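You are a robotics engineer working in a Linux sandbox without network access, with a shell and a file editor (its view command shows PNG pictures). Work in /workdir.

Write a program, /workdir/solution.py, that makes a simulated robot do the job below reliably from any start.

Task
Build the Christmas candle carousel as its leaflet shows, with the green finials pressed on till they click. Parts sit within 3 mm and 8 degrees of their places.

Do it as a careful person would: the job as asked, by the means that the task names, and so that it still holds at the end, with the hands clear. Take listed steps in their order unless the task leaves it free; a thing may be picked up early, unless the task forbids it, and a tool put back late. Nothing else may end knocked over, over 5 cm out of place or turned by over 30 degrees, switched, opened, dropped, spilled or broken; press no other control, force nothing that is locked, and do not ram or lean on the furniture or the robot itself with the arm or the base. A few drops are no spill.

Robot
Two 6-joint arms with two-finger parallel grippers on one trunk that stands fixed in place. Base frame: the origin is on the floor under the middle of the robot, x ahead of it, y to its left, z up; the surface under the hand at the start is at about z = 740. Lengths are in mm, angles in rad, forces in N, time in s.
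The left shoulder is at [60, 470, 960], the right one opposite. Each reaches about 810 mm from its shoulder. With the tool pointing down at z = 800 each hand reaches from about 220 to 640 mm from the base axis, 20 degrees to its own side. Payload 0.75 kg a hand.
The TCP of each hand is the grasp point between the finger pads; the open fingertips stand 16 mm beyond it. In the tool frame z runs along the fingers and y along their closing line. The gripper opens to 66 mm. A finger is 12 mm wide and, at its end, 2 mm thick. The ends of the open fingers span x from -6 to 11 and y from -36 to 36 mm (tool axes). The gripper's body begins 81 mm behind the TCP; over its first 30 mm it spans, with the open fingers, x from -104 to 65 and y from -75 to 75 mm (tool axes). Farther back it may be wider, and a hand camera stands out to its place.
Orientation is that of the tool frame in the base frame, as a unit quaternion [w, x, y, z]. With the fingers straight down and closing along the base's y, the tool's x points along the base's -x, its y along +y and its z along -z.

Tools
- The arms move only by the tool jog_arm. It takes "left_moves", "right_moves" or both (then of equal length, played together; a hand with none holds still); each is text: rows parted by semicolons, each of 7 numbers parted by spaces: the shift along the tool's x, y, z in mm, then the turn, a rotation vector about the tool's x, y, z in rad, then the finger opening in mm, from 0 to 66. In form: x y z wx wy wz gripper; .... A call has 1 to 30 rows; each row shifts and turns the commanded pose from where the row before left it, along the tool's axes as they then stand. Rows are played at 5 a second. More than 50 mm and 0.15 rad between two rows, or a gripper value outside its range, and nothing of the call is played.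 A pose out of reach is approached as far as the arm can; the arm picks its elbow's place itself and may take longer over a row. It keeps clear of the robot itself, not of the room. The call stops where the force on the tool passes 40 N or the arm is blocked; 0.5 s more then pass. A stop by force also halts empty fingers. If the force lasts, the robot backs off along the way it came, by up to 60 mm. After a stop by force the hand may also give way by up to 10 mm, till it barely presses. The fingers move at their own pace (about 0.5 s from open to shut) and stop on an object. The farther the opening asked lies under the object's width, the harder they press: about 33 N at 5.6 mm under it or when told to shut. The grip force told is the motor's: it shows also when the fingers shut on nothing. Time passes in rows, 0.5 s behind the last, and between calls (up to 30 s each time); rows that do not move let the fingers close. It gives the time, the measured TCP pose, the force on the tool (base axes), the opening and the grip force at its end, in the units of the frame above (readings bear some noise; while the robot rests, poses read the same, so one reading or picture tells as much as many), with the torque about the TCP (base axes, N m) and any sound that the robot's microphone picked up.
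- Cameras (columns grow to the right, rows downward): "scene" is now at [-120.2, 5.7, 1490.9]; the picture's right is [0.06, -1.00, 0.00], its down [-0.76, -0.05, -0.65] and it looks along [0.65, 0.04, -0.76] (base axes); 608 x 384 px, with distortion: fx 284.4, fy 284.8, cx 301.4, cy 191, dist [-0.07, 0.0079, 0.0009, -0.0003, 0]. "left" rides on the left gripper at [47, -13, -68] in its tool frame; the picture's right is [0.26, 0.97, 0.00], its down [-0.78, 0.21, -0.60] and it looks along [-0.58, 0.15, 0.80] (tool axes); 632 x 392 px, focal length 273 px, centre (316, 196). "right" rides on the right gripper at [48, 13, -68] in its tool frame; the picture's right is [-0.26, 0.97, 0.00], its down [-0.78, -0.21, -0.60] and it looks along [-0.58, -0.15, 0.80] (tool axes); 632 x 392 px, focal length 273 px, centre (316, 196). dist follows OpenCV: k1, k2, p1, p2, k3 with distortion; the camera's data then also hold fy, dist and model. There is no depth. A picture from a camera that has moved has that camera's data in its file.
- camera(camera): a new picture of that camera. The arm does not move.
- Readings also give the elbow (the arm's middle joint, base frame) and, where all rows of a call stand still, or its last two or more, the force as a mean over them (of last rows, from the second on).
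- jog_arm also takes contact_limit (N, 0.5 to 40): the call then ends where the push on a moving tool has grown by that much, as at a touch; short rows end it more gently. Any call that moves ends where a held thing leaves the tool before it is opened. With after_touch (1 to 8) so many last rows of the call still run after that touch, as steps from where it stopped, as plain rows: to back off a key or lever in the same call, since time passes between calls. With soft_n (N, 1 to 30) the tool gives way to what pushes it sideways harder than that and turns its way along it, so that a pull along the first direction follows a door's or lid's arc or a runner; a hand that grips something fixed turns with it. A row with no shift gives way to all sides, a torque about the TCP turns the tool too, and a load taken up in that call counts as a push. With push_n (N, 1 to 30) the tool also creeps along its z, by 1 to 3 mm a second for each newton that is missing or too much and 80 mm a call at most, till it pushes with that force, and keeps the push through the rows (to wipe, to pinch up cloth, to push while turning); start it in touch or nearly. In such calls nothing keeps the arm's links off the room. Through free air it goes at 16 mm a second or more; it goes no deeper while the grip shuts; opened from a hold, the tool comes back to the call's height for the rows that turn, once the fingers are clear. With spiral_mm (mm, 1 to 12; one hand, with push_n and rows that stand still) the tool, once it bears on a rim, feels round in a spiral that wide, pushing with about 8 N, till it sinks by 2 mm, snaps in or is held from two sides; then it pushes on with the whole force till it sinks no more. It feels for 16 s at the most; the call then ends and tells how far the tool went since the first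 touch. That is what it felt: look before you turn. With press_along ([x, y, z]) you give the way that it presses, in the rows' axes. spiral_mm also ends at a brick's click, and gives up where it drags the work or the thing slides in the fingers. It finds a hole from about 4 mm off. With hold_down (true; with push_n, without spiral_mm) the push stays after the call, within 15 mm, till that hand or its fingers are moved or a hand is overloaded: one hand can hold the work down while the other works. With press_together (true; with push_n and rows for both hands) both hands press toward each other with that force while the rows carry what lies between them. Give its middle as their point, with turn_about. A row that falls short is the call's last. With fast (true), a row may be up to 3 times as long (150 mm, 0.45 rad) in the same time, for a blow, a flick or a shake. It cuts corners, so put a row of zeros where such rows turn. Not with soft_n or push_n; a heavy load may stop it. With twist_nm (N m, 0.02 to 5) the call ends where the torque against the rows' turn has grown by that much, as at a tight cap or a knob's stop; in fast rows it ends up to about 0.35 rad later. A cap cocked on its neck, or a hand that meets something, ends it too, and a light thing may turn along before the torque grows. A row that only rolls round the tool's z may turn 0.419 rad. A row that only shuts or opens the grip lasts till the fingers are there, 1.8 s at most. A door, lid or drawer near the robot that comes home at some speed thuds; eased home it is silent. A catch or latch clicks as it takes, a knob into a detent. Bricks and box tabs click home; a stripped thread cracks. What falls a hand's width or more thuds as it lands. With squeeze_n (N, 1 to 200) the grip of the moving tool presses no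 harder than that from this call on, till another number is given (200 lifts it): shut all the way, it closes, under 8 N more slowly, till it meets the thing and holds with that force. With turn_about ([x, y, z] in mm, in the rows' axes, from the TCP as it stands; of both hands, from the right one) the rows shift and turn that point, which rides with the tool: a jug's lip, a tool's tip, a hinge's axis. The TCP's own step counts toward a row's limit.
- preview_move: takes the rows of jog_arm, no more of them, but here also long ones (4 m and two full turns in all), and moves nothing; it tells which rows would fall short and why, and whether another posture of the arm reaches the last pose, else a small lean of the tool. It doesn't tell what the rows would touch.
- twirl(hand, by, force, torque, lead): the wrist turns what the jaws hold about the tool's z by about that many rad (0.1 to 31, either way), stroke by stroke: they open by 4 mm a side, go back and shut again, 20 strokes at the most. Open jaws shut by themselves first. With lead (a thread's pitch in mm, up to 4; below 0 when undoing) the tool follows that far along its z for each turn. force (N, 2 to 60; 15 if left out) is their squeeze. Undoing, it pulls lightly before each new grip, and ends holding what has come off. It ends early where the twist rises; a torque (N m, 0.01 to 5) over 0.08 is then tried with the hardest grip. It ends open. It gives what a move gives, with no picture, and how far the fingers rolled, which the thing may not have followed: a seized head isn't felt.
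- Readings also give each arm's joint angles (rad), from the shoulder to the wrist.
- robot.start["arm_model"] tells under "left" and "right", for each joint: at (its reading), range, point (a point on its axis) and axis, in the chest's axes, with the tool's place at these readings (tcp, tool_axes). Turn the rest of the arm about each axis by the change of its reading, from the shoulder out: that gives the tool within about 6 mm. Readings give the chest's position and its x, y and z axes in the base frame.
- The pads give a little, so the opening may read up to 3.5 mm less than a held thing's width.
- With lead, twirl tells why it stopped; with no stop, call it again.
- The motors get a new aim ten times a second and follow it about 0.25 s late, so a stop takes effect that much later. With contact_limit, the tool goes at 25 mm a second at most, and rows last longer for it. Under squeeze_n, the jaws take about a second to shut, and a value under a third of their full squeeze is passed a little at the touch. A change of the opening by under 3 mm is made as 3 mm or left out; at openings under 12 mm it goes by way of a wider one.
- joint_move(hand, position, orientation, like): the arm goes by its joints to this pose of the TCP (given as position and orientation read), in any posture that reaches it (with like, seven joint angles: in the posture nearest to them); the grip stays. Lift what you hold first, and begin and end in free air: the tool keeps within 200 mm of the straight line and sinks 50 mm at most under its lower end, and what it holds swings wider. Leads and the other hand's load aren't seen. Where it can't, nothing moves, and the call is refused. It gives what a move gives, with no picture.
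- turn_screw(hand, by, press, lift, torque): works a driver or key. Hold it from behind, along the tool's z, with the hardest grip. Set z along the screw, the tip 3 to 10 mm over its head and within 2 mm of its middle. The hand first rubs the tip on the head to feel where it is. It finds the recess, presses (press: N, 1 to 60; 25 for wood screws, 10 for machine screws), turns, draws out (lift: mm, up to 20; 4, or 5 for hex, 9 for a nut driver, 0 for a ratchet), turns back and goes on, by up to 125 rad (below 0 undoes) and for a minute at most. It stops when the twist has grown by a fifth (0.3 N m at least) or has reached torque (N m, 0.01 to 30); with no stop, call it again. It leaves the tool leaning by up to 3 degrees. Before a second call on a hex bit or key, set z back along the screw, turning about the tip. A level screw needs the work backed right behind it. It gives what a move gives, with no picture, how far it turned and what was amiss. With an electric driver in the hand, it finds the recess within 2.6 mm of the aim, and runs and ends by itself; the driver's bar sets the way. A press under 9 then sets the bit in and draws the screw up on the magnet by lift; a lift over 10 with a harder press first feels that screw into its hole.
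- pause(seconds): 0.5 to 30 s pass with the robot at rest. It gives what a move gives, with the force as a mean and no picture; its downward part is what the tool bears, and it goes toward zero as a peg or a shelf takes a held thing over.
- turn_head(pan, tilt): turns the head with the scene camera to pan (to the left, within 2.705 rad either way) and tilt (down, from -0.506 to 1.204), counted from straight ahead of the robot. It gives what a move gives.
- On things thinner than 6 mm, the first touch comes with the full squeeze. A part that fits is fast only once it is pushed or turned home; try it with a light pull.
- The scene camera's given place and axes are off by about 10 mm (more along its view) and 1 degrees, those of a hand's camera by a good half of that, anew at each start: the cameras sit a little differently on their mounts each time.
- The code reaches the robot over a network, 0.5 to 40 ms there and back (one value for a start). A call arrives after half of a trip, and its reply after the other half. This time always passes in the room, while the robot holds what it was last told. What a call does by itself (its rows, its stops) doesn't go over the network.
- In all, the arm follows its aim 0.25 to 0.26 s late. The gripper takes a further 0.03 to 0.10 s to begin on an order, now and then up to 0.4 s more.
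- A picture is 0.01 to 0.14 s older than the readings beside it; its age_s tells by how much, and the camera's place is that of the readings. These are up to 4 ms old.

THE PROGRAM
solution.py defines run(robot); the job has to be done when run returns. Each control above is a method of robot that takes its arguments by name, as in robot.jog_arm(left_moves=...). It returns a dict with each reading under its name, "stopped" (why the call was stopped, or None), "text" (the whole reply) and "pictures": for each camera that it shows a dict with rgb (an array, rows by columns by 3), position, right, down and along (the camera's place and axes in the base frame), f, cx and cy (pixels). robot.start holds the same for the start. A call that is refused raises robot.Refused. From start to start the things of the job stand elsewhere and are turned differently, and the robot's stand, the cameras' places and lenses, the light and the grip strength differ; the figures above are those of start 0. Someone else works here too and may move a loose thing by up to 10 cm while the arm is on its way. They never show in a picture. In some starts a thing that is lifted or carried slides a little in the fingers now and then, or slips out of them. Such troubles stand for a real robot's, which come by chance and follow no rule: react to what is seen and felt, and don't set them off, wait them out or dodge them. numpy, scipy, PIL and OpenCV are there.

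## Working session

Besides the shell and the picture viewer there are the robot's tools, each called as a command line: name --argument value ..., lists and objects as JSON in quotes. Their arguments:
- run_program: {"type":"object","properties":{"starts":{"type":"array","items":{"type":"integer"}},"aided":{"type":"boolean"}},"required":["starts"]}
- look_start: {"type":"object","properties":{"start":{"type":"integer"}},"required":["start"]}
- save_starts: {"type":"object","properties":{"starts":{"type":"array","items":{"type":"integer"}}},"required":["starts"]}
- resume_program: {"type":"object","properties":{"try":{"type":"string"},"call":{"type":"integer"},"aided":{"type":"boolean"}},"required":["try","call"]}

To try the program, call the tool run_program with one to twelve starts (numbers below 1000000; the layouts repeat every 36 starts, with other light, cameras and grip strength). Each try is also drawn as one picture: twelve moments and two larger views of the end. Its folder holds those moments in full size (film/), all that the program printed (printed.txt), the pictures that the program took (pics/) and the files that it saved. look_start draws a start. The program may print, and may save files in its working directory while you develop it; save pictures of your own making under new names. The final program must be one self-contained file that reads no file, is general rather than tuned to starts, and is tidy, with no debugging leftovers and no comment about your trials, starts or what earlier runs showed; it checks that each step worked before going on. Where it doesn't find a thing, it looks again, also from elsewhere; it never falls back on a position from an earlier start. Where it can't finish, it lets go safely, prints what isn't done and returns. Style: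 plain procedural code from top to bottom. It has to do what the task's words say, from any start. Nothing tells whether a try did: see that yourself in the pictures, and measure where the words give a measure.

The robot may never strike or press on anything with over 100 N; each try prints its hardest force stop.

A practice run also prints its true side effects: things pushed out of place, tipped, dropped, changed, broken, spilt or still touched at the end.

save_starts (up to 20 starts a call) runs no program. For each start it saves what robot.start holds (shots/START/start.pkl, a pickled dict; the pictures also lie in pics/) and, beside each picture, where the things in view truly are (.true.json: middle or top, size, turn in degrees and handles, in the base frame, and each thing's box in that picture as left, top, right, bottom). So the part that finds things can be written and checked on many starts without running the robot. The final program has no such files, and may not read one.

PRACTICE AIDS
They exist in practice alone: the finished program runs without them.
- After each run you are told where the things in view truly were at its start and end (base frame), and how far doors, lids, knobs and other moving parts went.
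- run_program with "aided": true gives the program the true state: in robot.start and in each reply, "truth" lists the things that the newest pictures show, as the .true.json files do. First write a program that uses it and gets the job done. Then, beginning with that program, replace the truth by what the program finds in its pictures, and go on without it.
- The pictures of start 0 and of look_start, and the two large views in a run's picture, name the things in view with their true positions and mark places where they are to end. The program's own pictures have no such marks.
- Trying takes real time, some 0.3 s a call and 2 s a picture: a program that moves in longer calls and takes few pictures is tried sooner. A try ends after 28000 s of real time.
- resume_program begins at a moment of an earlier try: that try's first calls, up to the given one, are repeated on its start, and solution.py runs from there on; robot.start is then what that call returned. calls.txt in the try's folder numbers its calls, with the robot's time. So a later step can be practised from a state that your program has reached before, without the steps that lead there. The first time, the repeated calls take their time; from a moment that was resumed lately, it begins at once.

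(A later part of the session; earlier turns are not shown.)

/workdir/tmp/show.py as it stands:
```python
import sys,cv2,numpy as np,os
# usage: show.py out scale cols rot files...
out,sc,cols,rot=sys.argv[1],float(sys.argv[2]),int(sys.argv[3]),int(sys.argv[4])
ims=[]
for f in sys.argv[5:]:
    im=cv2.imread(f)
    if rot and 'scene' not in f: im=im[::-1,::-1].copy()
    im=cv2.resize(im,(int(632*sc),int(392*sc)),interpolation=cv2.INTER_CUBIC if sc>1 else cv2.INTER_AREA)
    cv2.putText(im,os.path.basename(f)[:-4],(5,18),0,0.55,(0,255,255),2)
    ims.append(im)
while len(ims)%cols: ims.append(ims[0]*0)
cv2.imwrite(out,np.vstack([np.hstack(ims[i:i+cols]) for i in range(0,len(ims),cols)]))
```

View /workdir/runs/030_start220/film.png

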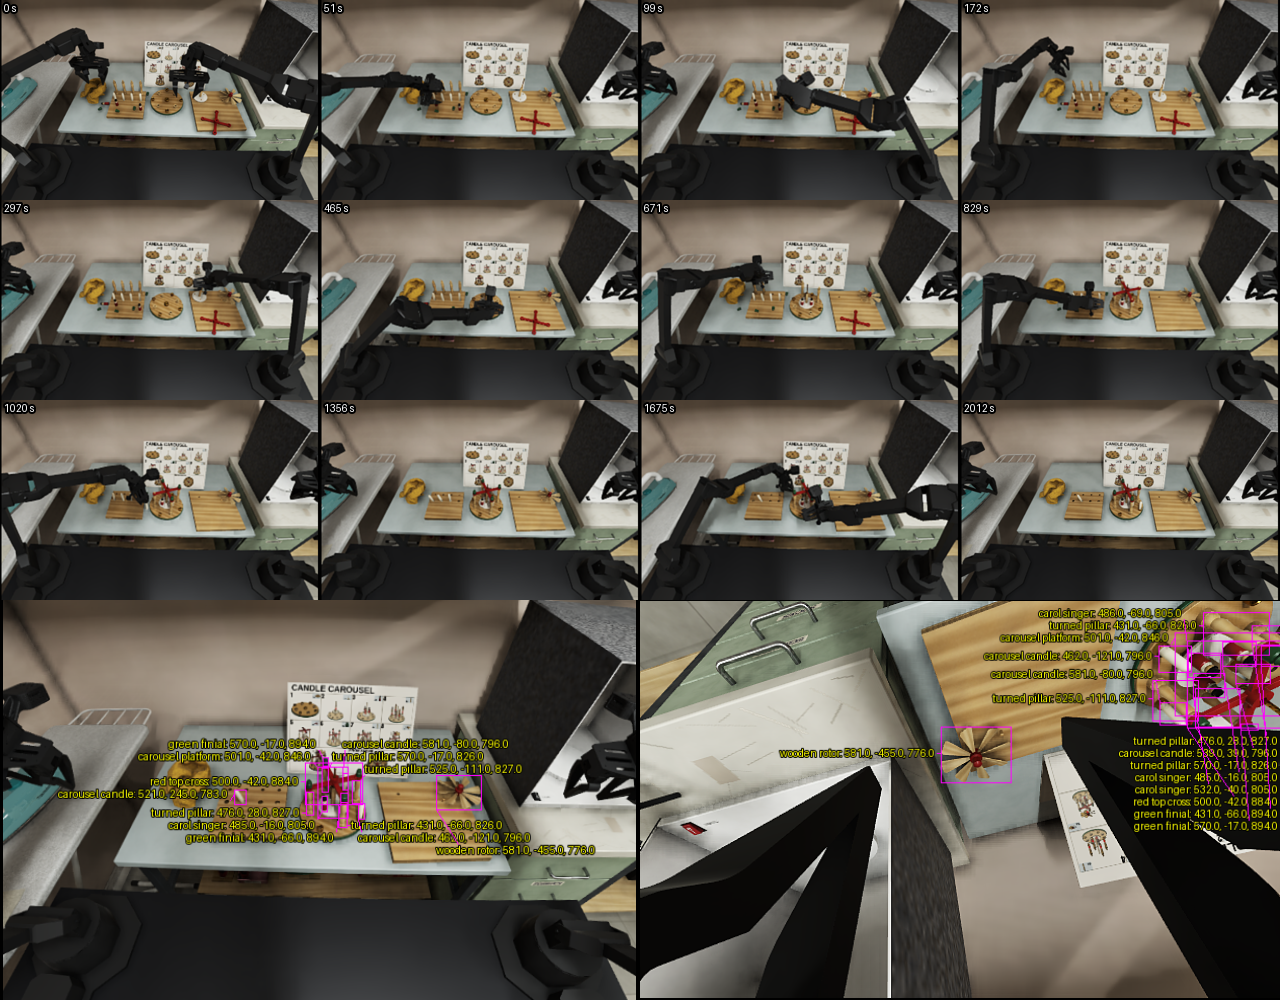

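```bash
cd /workdir && X='measure\|SAVE\|down\|RESULT\|press\|REFUSED\|track b' W=190 ./lg 30_220 'c79[0-9] ' | head -120
```

```text
[c790 v210] settle [-0.28 0.08 0.07]
[c791 v210] gripped 12.90 14 [25.04 0.07 60.5]
[c808 v216] plan finial total [inf] direct [inf] pick [inf] seat [0.3 0.69]
[c808 v216] rescue finial [600. 89. 746.] [inf 4.04 inf inf 4.11 inf 4.43]
[c808 v216] hold lump left at [598. 86. 748.] lean 0 grasp 70 alpha 30 bent 1 open 42.00 cost 2.98
[c808 v216] hold lump left at [436. 132. 767.] lean 0 grasp 70 alpha 30 bent 1 open 42.00 cost 1.07
[c814 v217] approach finial 0.63 [-0.23 0.22 0.07 0.01 0.01 0.]
[c815 v217] settle [1.39 -0.78 2.4]
[c816 v217] settle [-0.14 1.12 -0.4]
[c817 v217] settle [-0.56 0.52 -1.01]
[c819 v218] approach finial 0.72 [-0.37 0.04 0.07 0.02 0.01 0.]
[c820 v218] settle [0.41 -0.95 0.36]
[c821 v218] gripped 23.40 42.00 [2.14 12.45 12.06]
[c826 v218] settle [0.13 0.32 -0.56]
[c835 v220] track finial [(0.72), (0.72)] [437.23 132.86 765.04] by [-1.33 -1.38 -1.24]
[c835 v220] examine finial [436.87 133.01 765.26] 97.56 0.78 moved [-2.03 -2.56 -0.1]
[c835 v220] plan finial total [2.41] direct [2.41] pick [1.27] seat [0.32 0.69]
[c835 v220] hold finial left at [447. 132. 767.] lean 98 grasp 14 alpha 45 bent 1 open 32.60 cost 1.36
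[c835 v220] hold finial left at [477. 30. 880.] lean 0 grasp 14 alpha 45 bent 1 open 32.60 cost 0.74
[c840 v221] approach finial 0.84 [-0.09 -0.47 0.05 -0. -0. -0.]
[c841 v221] settle [1.5 -1.64 0.54]
[c842 v221] settle [0.79 -0.94 1.14]
[c843 v221] settle [-0.3 -0.55 0.45]
[c845 v222] approach finial 0.87 [-0.48 -0.59 0.18 -0. -0.01 -0.]
[c846 v222] settle [0.56 -2. 1.54]
[c847 v222] settle [0.45 -0.78 0.55]
[c848 v222] gripped 16.00 16.60 [7.71 -0.81 15.87]
[c867 v230] hold knob left at [476. 30. 880.] lean 0 grasp 0 alpha 74 bent 1 open 16.00 cost 0.33
[c867 v230] hold knob left at [476. 30. 880.] lean 0 grasp 0 alpha 74 bent 1 open 16.00 cost 0.33
[c872 v230] settle [0.5 -0.71 3.23]
[c873 v230] settle [-0.28 0.47 -1.88]
[c877 v230] HEARD snap
[c878 v230] plan candle total [2.67 inf inf inf] direct [2.67 inf inf inf] pick [0.09 0.09 0.09 0.1] seat [inf 1.15]
[c878 v230] hold candle right at [375. 37. 739.] lean 0 grasp 15 alpha 53 bent 1 open 30.00 cost 1.04
[c878 v230] hold candle right at [581. -77. 759.] lean 0 grasp 15 alpha 52 bent 1 open 30.00 cost 1.15
[c885 v231] approach candle 0.80 [-0.18 0.07 -0.25 0.01 0. -0.]
[c886 v231] settle [0.4 2.52 1.85]
[c887 v231] settle [0.15 2.11 1.78]
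[c888 v231] settle [0.67 0.27 0.4]
[c890 v232] approach candle 0.84 [-0.12 0.52 -0.41 0.01 -0. -0.]
[c891 v232] settle [1.03 1.22 1.38]
[c892 v232] settle [-0.57 0.93 1.69]
[c893 v232] settle [-0.04 -0.94 -3.36]
[c894 v232] settle [-0.2 -0.44 -0.02]
[c895 v232] gripped 12.50 14 [48.35 0.46 42.13]
[c917 v240] plan candle total [2.55 2.65 2.77] direct [inf inf inf] pick [0.09 0.09 0.1] seat [inf 0.08]
[c917 v240] hold candle left at [531. 180. 745.] lean 0 grasp 11 alpha 23 bent 1 open 30.00 cost 0.09
[c917 v240] hold candle left at [420. -1. 759.] lean 0 grasp 11 alpha 22 bent 1 open 30.00 cost 0.09
[c922 v241] approach candle 0.04 [0.25 -0.11 0.13 -0.01 0.01 0.]
[c923 v241] TROUBLE the candle is not where it was
[c930 v243] track rack [(0.9), (0.9)] [497.67 214.45 756.5] by [-7.04 6.9 0.22]
[c930 v243] board moved rack [-7.04 6.91 0.21 -0. -0. 0.01]
[c937 v245] board moved board [-1.02 0.01 0.3 0. -0. 0.]
[c946 v247] inspect pillar 0.76
[c946 v247] inspect pillar 0.72
[c946 v247] inspect pillar 0.76
[c946 v247] inspect pillar 0.51
[c946 v247] inspect candle 0.84
[c946 v247] inspect platform 0.72
[c946 v247] inspect singer 0.74
[c946 v247] inspect singer 0.80
[c946 v247] inspect singer 0.78
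[c946 v247] inspect finial 0.62
[c946 v247] inspect finial 0.66
[c946 v247] inspect finial 0.65
[c946 v247] inspect cross 0.86
[c946 v247] inspect finial 0.59
[c953 v249] track candle [(0.66), (0.66)] [524.83 187.26 781.68] by [-0.28 -0.55 -0.31]
[c953 v249] examine candle [524.94 187.51 781.75] 0.22 0.67 moved [-0.17 -0.18 -0.24]
[c961 v251] track candle [(0.25), (0.29)] [524.18 241.54 781.84] by [0. 0. 0.]
[c961 v251] examine candle [524.18 241.54 781.84] 0.13 0 moved [0. 0. 0.]
[c961 v251] spot candle [401. 266. 759.] 70.00 0.44
[c961 v251] spot candle [433. -15. 766.] 89.00 0.39
[c961 v251] spot candle [456. 51. 777.] 71.00 0.32
[c961 v251] spot candle [767. 132. 746.] 92.00 0.61
[c970 v253] track candle [(0.26), (0.32)] [524. 295.6 781.38] by [0. 0. 0.]
[c970 v253] examine candle [524. 295.6 781.38] 0.28 0 moved [0. 0. 0.]
[c970 v253] spot candle [696. 136. 758.] 71.00 0.38
[c970 v253] spot candle [515. 308. 782.] 0.00 0.30
[c970 v253] spot candle [378. -176. 781.] 62.00 0.41
[c970 v253] spot candle [372. -212. 777.] 71.00 0.40
[c970 v253] spot candle [371. -210. 776.] 75.00 0.39
[c970 v253] spot candle [378. -178. 781.] 64.00 0.39
[c970 v253] spot candle [363. -215. 772.] 83.00 0.37
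[c970 v253] spot candle [357. -219. 768.] 86.00 0.37
[c970 v253] spot candle [371. -210. 762.] 97.00 0.34
[c970 v253] spot candle [371. -205. 760.] 71.00 0.31
[c977 v255] track candle [(0.0), (0.01)] [377.66 -176.01 780.81] by [0. 0. 0.]
[c977 v255] examine candle [377.66 -176.01 780.81] 62.05 0 moved [0. 0. 0.]
[c977 v255] spot candle [314. -237. 776.] 72.00 0.44
[c977 v255] spot candle [327. -243. 783.] 0.00 0.40
[c977 v255] spot candle [391. 476. 763.] 95.00 0.33
[c977 v255] spot candle [394. 476. 762.] 96.00 0.33
[c977 v255] spot candle [322. -41. 766.] 59.00 0.31
[c988 v258] track candle [(0.11), (0.09)] [313.94 -237. 775.74] by [0. 0. 0.]
[c988 v258] examine candle [313.94 -237. 775.74] 72.04 0 moved [0. 0. 0.]
[c988 v258] spot candle [305. 156. 748.] 90.00 0.31
[c998 v261] spot candle [763. 115. 742.] 100.00 0.34
[c1004 v263] spot candle [773. 111. 747.] 91.00 0.33
[c1007 v264] spot candle [689. 134. 767.] 62.00 0.32
[c1022 v268] spot candle [536. 314. 766.] 85.00 0.31
[c1022 v268] spot candle [527. 307. 774.] 74.00 0.31
[c1025 v269] spot candle [768. 109. 746.] 93.00 0.36
[c1031 v271] track candle [(0.45), (0.18)] [763.15 123.11 742.81] by [-4.85 14.25 0.39]
[c1031 v271] examine candle [763.6 122.73 741.69] 100.06 0.47 moved [-4.09 13.49 -3.81]
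[c1049 v276] TROUBLE not to be found: candle
[c1056 v278] board moved board [-1.25 -0.15 0.26 0. -0. -0.]
[c1065 v280] inspect pillar 0.74
[c1065 v280] inspect pillar 0.72
[c1065 v280] inspect pillar 0.78
[c1065 v280] inspect pillar 0.49
[c1065 v280] inspect candle 0.83
[c1065 v280] inspect platform 0.75
[c1065 v280] inspect singer 0.78
[c1065 v280] inspect singer 0.82
[c1065 v280] inspect singer 0.80
[c1065 v280] inspect finial 0.71
[c1065 v280] inspect finial 0.68
[c1065 v280] inspect finial 0.65
[c1065 v280] inspect cross 0.82
```

```bash
cd /workdir/dev && cat show.py && python3 show.py 30_220 1 2 250 251 252 253 217 218
```

```text
# show.py run scale cols view ids...   (scale>5: crop round the first thing; suffix r = raw)
from common import *
D=load(sys.argv[1]);sc=float(sys.argv[2]);ims=[];labels=[]
for a in sys.argv[4:]:
    i=int(a.rstrip('r'));dr=[d for d in D['draws'] if any(k==i for k,_ in d['views'])]
    if dr:
        d=dr[-1];v=getview(i,dict(d['views'])[i])
        if d['tag']=='fingers': v['free'][:]=True
        mk=lambda L:[node(T,SHAPES[k] if k else v['parent']['shape']) for k,T in L]
        th=mk(d['things']);box=None;s=sc
        if sc>5:
            c=apply(inverse(world(v))@th[0]['T'],th[0]['shape']['middle']);r=(th[0]['shape']['reach']+15)*v['f']/max(c[2],50);c=project(v,c);s=sc/(2*r);box=(c[0]-r,c[1]-r,2*r+1e-6,2*r+1e-6)
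        ims.append(draw(v,[] if a[-1]=='r' else th,mk(d['scene']),s,box));labels.append(f"{i} {d['tag']}")
    else:
        v=getview(i);ims.append(draw(v,[],[],sc) if sc<5 else draw(v,[],[],sc/392,(120,0,392.001,392.001)));labels.append(str(i))
ims=[cv2.resize(m,ims[0].shape[1::-1]) for m in ims]
mosaic(ims,int(sys.argv[3]),'/workdir/tmp/a.png',labels)
```

View /workdir/tmp/a.png

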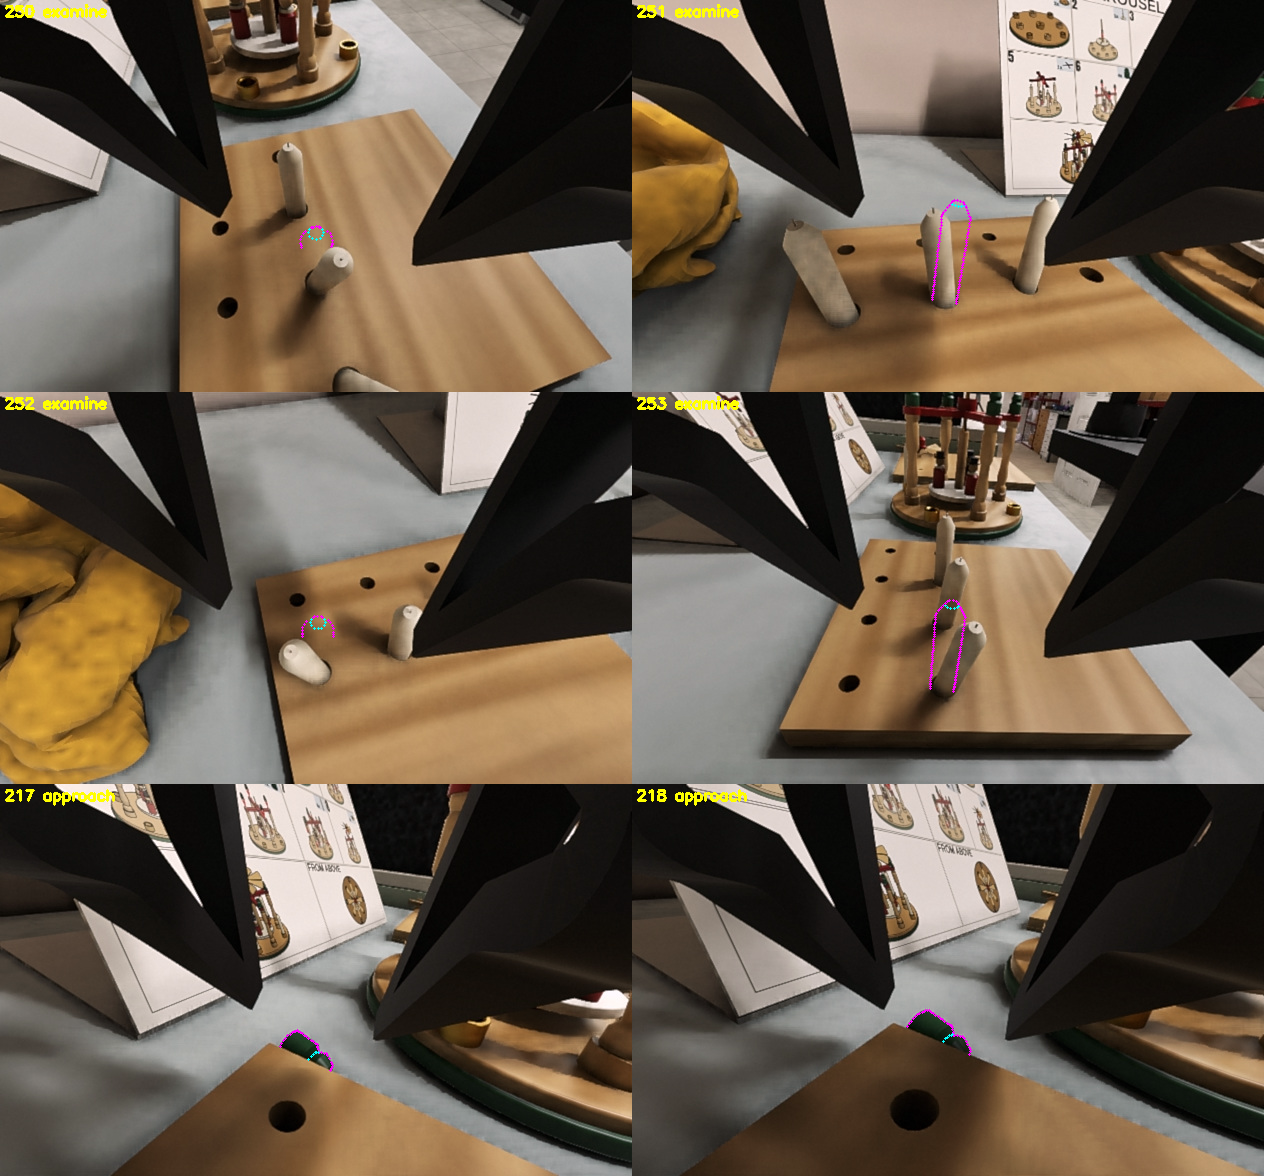

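```bash
cd /workdir && for r in 30_235 30_271; do echo == $r; X='measure\|SAVE\|down\|RESULT\|press\|REFUSED\|track\|settle\|inspect\|drag\|knob\|HEARD\|plan\|approach' W=130 ./lg $r 'SAVE found' | awk '/TROUBLE/{print;exit}{print}' | grep -v 'platform\|hold pillar\|hold cross' | head -64; done
```

```text
== 30_235
[c141 v37] base off [34.29 -10.95 -0. -0. -0. -0.46]
[c141 v37] hold cup left at [484. 49. 758.] lean 0 grasp 5 alpha 7 bent 1 open 36.40 cost 0.62
[c141 v37] hold cup left at [484. 49. 758.] lean 0 grasp 5 alpha 7 bent 1 open 36.40 cost 0.62
[c165 v41] base off [0.81 0.16 -0.37 0. -0. 0.]
[c187 v45] gripped 12.70 13.70 [32.07 -0.09 59.42]
[c217 v55] examine singer [591.93 105.89 752.91] 0.97 0.79 moved [-0.21 -0.13 0.26]
[c226 v57] examine singer [425.05 176.59 771.11] 0.74 0.74 moved [-0.11 -0.02 0.96]
[c233 v59] examine singer [403.31 215.02 771.24] 0.69 0.84 moved [0.19 0.11 0.95]
[c233 v59] hold singer left at [425. 176. 757.] lean 1 grasp 41 alpha 45 bent 1 open 33.80 cost 0.73
[c233 v59] hold singer left at [479. -47. 778.] lean 0 grasp 41 alpha 45 bent 1 open 22.80 cost 2.08
[c244 v61] gripped 16.70 17.80 [14.86 0.81 22.43]
[c245 v61] route room left 0.85 [9.8 3.37]
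[c254 v63] in hand 0.67 0.65 [0. 0. 0. -0. 0. -0.]
[c260 v67] in hand 0.70 0.66 [0. 0. 0. 0. 0. 0.]
[c266 v69] hold singer left at [403. 215. 757.] lean 1 grasp 14 alpha 45 bent 1 open 33.80 cost 0.45
[c266 v69] hold singer left at [431. -72. 778.] lean 0 grasp 14 alpha 45 bent 1 open 26.80 cost 1.12
[c280 v71] gripped 17.10 17.80 [14.94 0.23 17.51]
[c300 v79] clearing [('pillar', array([556., 109., 830.]))]
[c313 v81] gripped 15.80 16.80 [36.01 0.12 85.84]
[c332 v89] hold singer left at [592. 106. 739.] lean 1 grasp 90 alpha 37 bent 1 open 27.20 cost 2.15
[c332 v89] hold singer left at [432. -19. 778.] lean 0 grasp 90 alpha 38 bent 1 open 27.20 cost 1.71
[c345 v91] gripped 12.10 11.20 [29.92 -0.19 47.09]
[c378 v101] gripped 15.80 16.80 [35.05 0.79 85.57]
[c396 v109] in hand 0.62 0.56 [0. -0. 0. 0. 0. 0.]
[c416 v113] gripped 15.80 16.80 [63.92 -1.15 66.25]
[c444 v123] examine finial [433.87 99.61 765.79] 95.50 0.87 moved [-0.27 0.54 1.72]
[c453 v125] examine finial [599.74 190.44 749.52] 0.87 0.62 moved [1.17 0.36 -0.59]
[c463 v127] examine finial [552.3 309.91 748.27] 92.42 0.63 moved [0.33 0.83 -0.3]
[c469 v129] examine finial [303.66 354.2 747.73] 97.87 0.88 moved [-1.13 0.6 -1.02]
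[c480 v131] gripped 15.50 16.80 [35.6 -0.54 85.67]
[c527 v147] gripped 15.80 16.80 [35.28 0.23 85.79]
[c555 v157] examine cross [373. -332.71 767.89] 0.17 0.90 moved [-0.05 0.08 -0.35]
[c565 v159] gripped 22.90 25.00 [7.68 0.2 24.9]
[c591 v171] hold finial left at [442. 94. 767.] lean 96 grasp 2 alpha 45 bent -1 open 32.60 cost 1.81
[c591 v171] hold finial left at [518. -69. 880.] lean 0 grasp 2 alpha 45 bent 1 open 32.60 cost 1.01
[c605 v173] gripped 15.50 16.60 [-4.55 1.18 14.83]
[c629 v179] in hand 0.56 0.54 [0. -0. 0. -0. 0. -0.]
[c645 v181] hold finial left at [312. 360. 749.] lean 98 grasp 26 alpha 67 bent 1 open 32.60 cost 1.95
[c645 v181] hold finial left at [426. -114. 880.] lean 0 grasp 26 alpha 67 bent 1 open 32.60 cost 1.86
[c647 v181] route room left 0.96 [9.8 2.36]
[c659 v183] gripped 15.50 16.60 [-5.91 0.91 15.66]
[c675 v189] in hand 0.80 0.75 [0. 0. 0. -0. -0. 0.]
[c693 v191] rescue finial [600. 190. 750.] [inf 4.18 inf 1.53 inf 1.53 3.29]
[c693 v191] hold lump left at [600. 190. 758.] lean 0 grasp 22 alpha 8 bent 1 open 34.00 cost 1.17
[c693 v191] hold lump left at [412. 252. 777.] lean 0 grasp 22 alpha 8 bent 1 open 34.00 cost 0.35
[c705 v193] gripped 14.30 34.00 [4.45 0.13 27.85]
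[c718 v195] examine finial [413.34 250.98 768.] 1.19 0.81 moved [1.01 -0.92 -2.15]
[c718 v195] hold finial left at [414. 251. 758.] lean 1 grasp 37 alpha 15 bent 1 open 32.60 cost 0.85
[c718 v195] hold finial left at [471. 24. 880.] lean 0 grasp 37 alpha 15 bent 1 open 32.60 cost 0.60
[c729 v197] gripped 15.20 16.60 [5.26 0.42 20.58]
[c758 v205] rescue finial [552. 310. 748.] [inf inf inf 3.62 inf 3.6 inf]
[c758 v205] hold lump left at [550. 314. 748.] lean 0 grasp 100 alpha 8 bent 1 open 60.00 cost 2.72
[c758 v205] hold lump left at [412. 144. 767.] lean 0 grasp 100 alpha 8 bent 1 open 60.00 cost 0.88
[c765 v206] TROUBLE the finial is not where it was
== 30_271
[c147 v39] base off [32.27 -15.96 0. 0. 0. -0.46]
[c147 v39] hold cup left at [484. 49. 758.] lean 0 grasp 5 alpha 8 bent 1 open 36.40 cost 0.63
[c147 v39] hold cup left at [484. 49. 758.] lean 0 grasp 5 alpha 8 bent 1 open 36.40 cost 0.63
[c172 v43] base off [3.03 -0.43 0.12 0. -0. 0.02]
[c193 v47] gripped 12.70 13.70 [34.39 0.31 60.42]
[c221 v57] examine singer [403.48 215.17 770.81] 0.49 0.86 moved [-0.41 0.02 0.35]
[c229 v59] examine singer [425.49 176.33 770.38] 0.33 0.79 moved [-0.06 -0.22 -0.01]
[c238 v61] examine singer [592.6 106.06 752.66] 0.56 0.82 moved [-0.15 -0.2 0.34]
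[c238 v61] hold singer left at [426. 176. 756.] lean 0 grasp 41 alpha 45 bent 1 open 33.80 cost 0.73
[c238 v61] hold singer left at [482. -40. 778.] lean 0 grasp 41 alpha 45 bent 1 open 22.80 cost 1.93
[c249 v63] gripped 16.70 17.80 [15.66 0.47 23.39]
[c250 v63] route room left 0.79 [9.8 3.3]
[c271 v71] hold singer left at [403. 215. 757.] lean 0 grasp 14 alpha 45 bent 1 open 33.80 cost 0.46
[c271 v71] hold singer left at [434. -66. 778.] lean 0 grasp 14 alpha 45 bent 1 open 26.80 cost 1.07
[c283 v73] gripped 16.90 17.80 [16.5 -0.06 20.27]
[c303 v81] clearing [('pillar', array([556., 110., 830.]))]
[c317 v83] gripped 15.70 16.80 [38.74 1. 88.09]
[c336 v91] hold singer left at [592. 106. 739.] lean 1 grasp 90 alpha 38 bent 1 open 27.20 cost 2.30
[c336 v91] hold singer left at [437. -12. 778.] lean 0 grasp 90 alpha 38 bent 1 open 20.20 cost 1.80
[c351 v93] gripped 12.00 11.20 [31.68 -1.65 49.19]
[c386 v103] gripped 16.00 16.80 [35.79 -0.23 85.29]
[c421 v113] gripped 15.80 16.80 [66.59 1.38 67.83]
[c449 v123] examine finial [552.17 310.24 749.23] 96.44 0.70 moved [0.65 0.84 1.05]
[c458 v125] examine finial [434.27 99.51 765.55] 96.62 0.88 moved [0.64 -1.19 -2.52]
[c463 v126] route room left 0.95 [9.8 5.66]
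[c468 v127] examine finial [600.31 189.96 749.27] 0.33 0.58 moved [-4.86 -0.32 -1.77]
[c476 v129] examine finial [304.12 354.13 747.26] 97.48 0.86 moved [0.76 1.14 -2.3]
[c490 v131] gripped 15.70 16.80 [34.89 -1.58 86.19]
[c537 v147] gripped 15.70 16.80 [34.29 -1.09 85.82]
[c565 v157] examine cross [373.23 -332.13 767.59] 0.12 0.91 moved [0.28 0.17 -0.16]
[c574 v159] gripped 23.00 25.00 [7.17 -0.71 25.65]
[c600 v171] hold finial left at [442. 93. 767.] lean 97 grasp 2 alpha 45 bent -1 open 32.60 cost 2.14
[c600 v171] hold finial left at [522. -61. 881.] lean 0 grasp 2 alpha 45 bent 1 open 32.60 cost 1.03
[c614 v173] gripped 15.50 16.60 [-3.23 0.09 15.74]
[c652 v181] hold finial left at [312. 360. 749.] lean 97 grasp 26 alpha 68 bent 1 open 32.60 cost 1.95
[c652 v181] hold finial left at [429. -109. 880.] lean 0 grasp 26 alpha 68 bent 1 open 32.60 cost 1.65
[c654 v181] route room left 0.97 [9.8 2.24]
[c664 v183] gripped 15.40 16.60 [-5.5 -0.44 15.36]
[c695 v191] rescue finial [552. 310. 749.] [inf inf inf 3.07 inf 3.06 inf]
[c695 v191] hold lump left at [550. 314. 748.] lean 0 grasp 100 alpha 8 bent 1 open 60.00 cost 2.17
[c695 v191] hold lump left at [412. 144. 767.] lean 0 grasp 100 alpha 8 bent 1 open 60.00 cost 0.89
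[c701 v192] TROUBLE the finial is not where it was
```

```bash
cd /workdir && W=150 X='measure\|inspect' ./lg 30_271 'c695 ' | head -40; cd dev; python3 show.py 30_271 1 2 122 123 190 191 192 193
```

```text
[c695 v191] SAVE s12
[c695 v191] plan finial total [inf inf] direct [inf inf] pick [inf inf] seat [0.36 0.55]
[c695 v191] rescue finial [552. 310. 749.] [inf inf inf 3.07 inf 3.06 inf]
[c695 v191] hold lump left at [550. 314. 748.] lean 0 grasp 100 alpha 8 bent 1 open 60.00 cost 2.17
[c695 v191] hold lump left at [412. 144. 767.] lean 0 grasp 100 alpha 8 bent 1 open 60.00 cost 0.89
[c700 v192] approach finial 0.00 [0. -0. -0.05 -0. -0. -0.]
[c701 v192] TROUBLE the finial is not where it was
[c701 v192] SAVE s13
[c708 v194] track rack [(0.93), (0.93)] [481.14 200.53 757.03] by [0.66 5.21 0.37]
[c708 v194] board moved rack [5.24 -0.34 0.36 0. -0. 0.]
[c715 v196] track board [(0.94), (0.94)] [463.71 -325.4 757.06] by [-1.04 -0.37 0.48]
[c715 v196] board moved board [-1.06 -0.3 0.48 0. 0. 0.]
[c724 v198] track base [(0.89), (0.89)] [450.87 -39.25 757.21] by [0.07 0.32 0.23]
[c734 v200] track finial [(0.0), (0.0)] [552.22 310.25 749.23] by [0. 0. 0.]
[c734 v200] examine finial [552.22 310.25 749.23] 96.43 0 moved [0. 0. 0.]
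[c734 v200] spot finial [531. 350. 747.] 96.00 0.81
[c742 v202] track finial [(0.69), (0.69)] [600.02 190.14 749.54] by [-0.42 0.11 0.27]
[c742 v202] examine finial [599.92 190.17 749.75] 1.08 0.68 moved [-0.39 0.2 0.48]
[c752 v204] track finial [(0.74), (0.75)] [530.68 349.51 747.62] by [-0.42 -0.08 0.14]
[c752 v204] examine finial [530.69 349.51 747.67] 94.78 0.76 moved [-0.4 -0.13 0.49]
[c752 v204] plan finial total [inf 5.02] direct [inf 5.02] pick [inf 2.72] seat [0.36 0.55]
[c752 v204] hold finial left at [537. 358. 749.] lean 95 grasp 24 alpha 82 bent 1 open 25.60 cost 2.72
[c752 v204] hold finial left at [473. 31. 880.] lean 0 grasp 24 alpha 83 bent 1 open 32.60 cost 1.60
[c758 v205] approach finial 0.85 [-0.18 -0.13 -0.02 -0. -0. 0.]
[c759 v205] settle [1.49 -0.42 1.15]
[c760 v205] settle [0.89 -0.92 0.15]
[c761 v205] settle [0.78 0.69 -0.05]
[c763 v206] approach finial 0.85 [-0.37 -0.2 0.28 -0. -0.01 0.]
[c764 v206] settle [2.7 -0.05 1.65]
[c765 v206] settle [1. -1.24 0.35]
[c766 v206] settle [-0. -1.35 1.05]
[c767 v206] gripped 16.00 16.60 [-4.17 -0.97 11.92]
[c768 v206] route room left 0.58 [0.88 9.8]
[c768 v206] explored 0.70 5
[c782 v212] in hand 0.52 0.50 [0. 0. 0. -0. 0. 0.]
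[c783 v212] down [0.96 0.26 1.14] [-10.6 6.6 8.1]
[c787 v214] RESULT finial True 0.87 [0.01 0.62 1.01 0.02 -0. -0.]
[c788 v214] hold knob left at [473. 31. 881.] lean 0 grasp 0 alpha 74 bent 1 open 16.00 cost 0.35
[c788 v214] hold knob left at [473. 31. 881.] lean 0 grasp 0 alpha 74 bent 1 open 16.00 cost 0.35
[c793 v214] settle [0.63 0.31 1.04]
```

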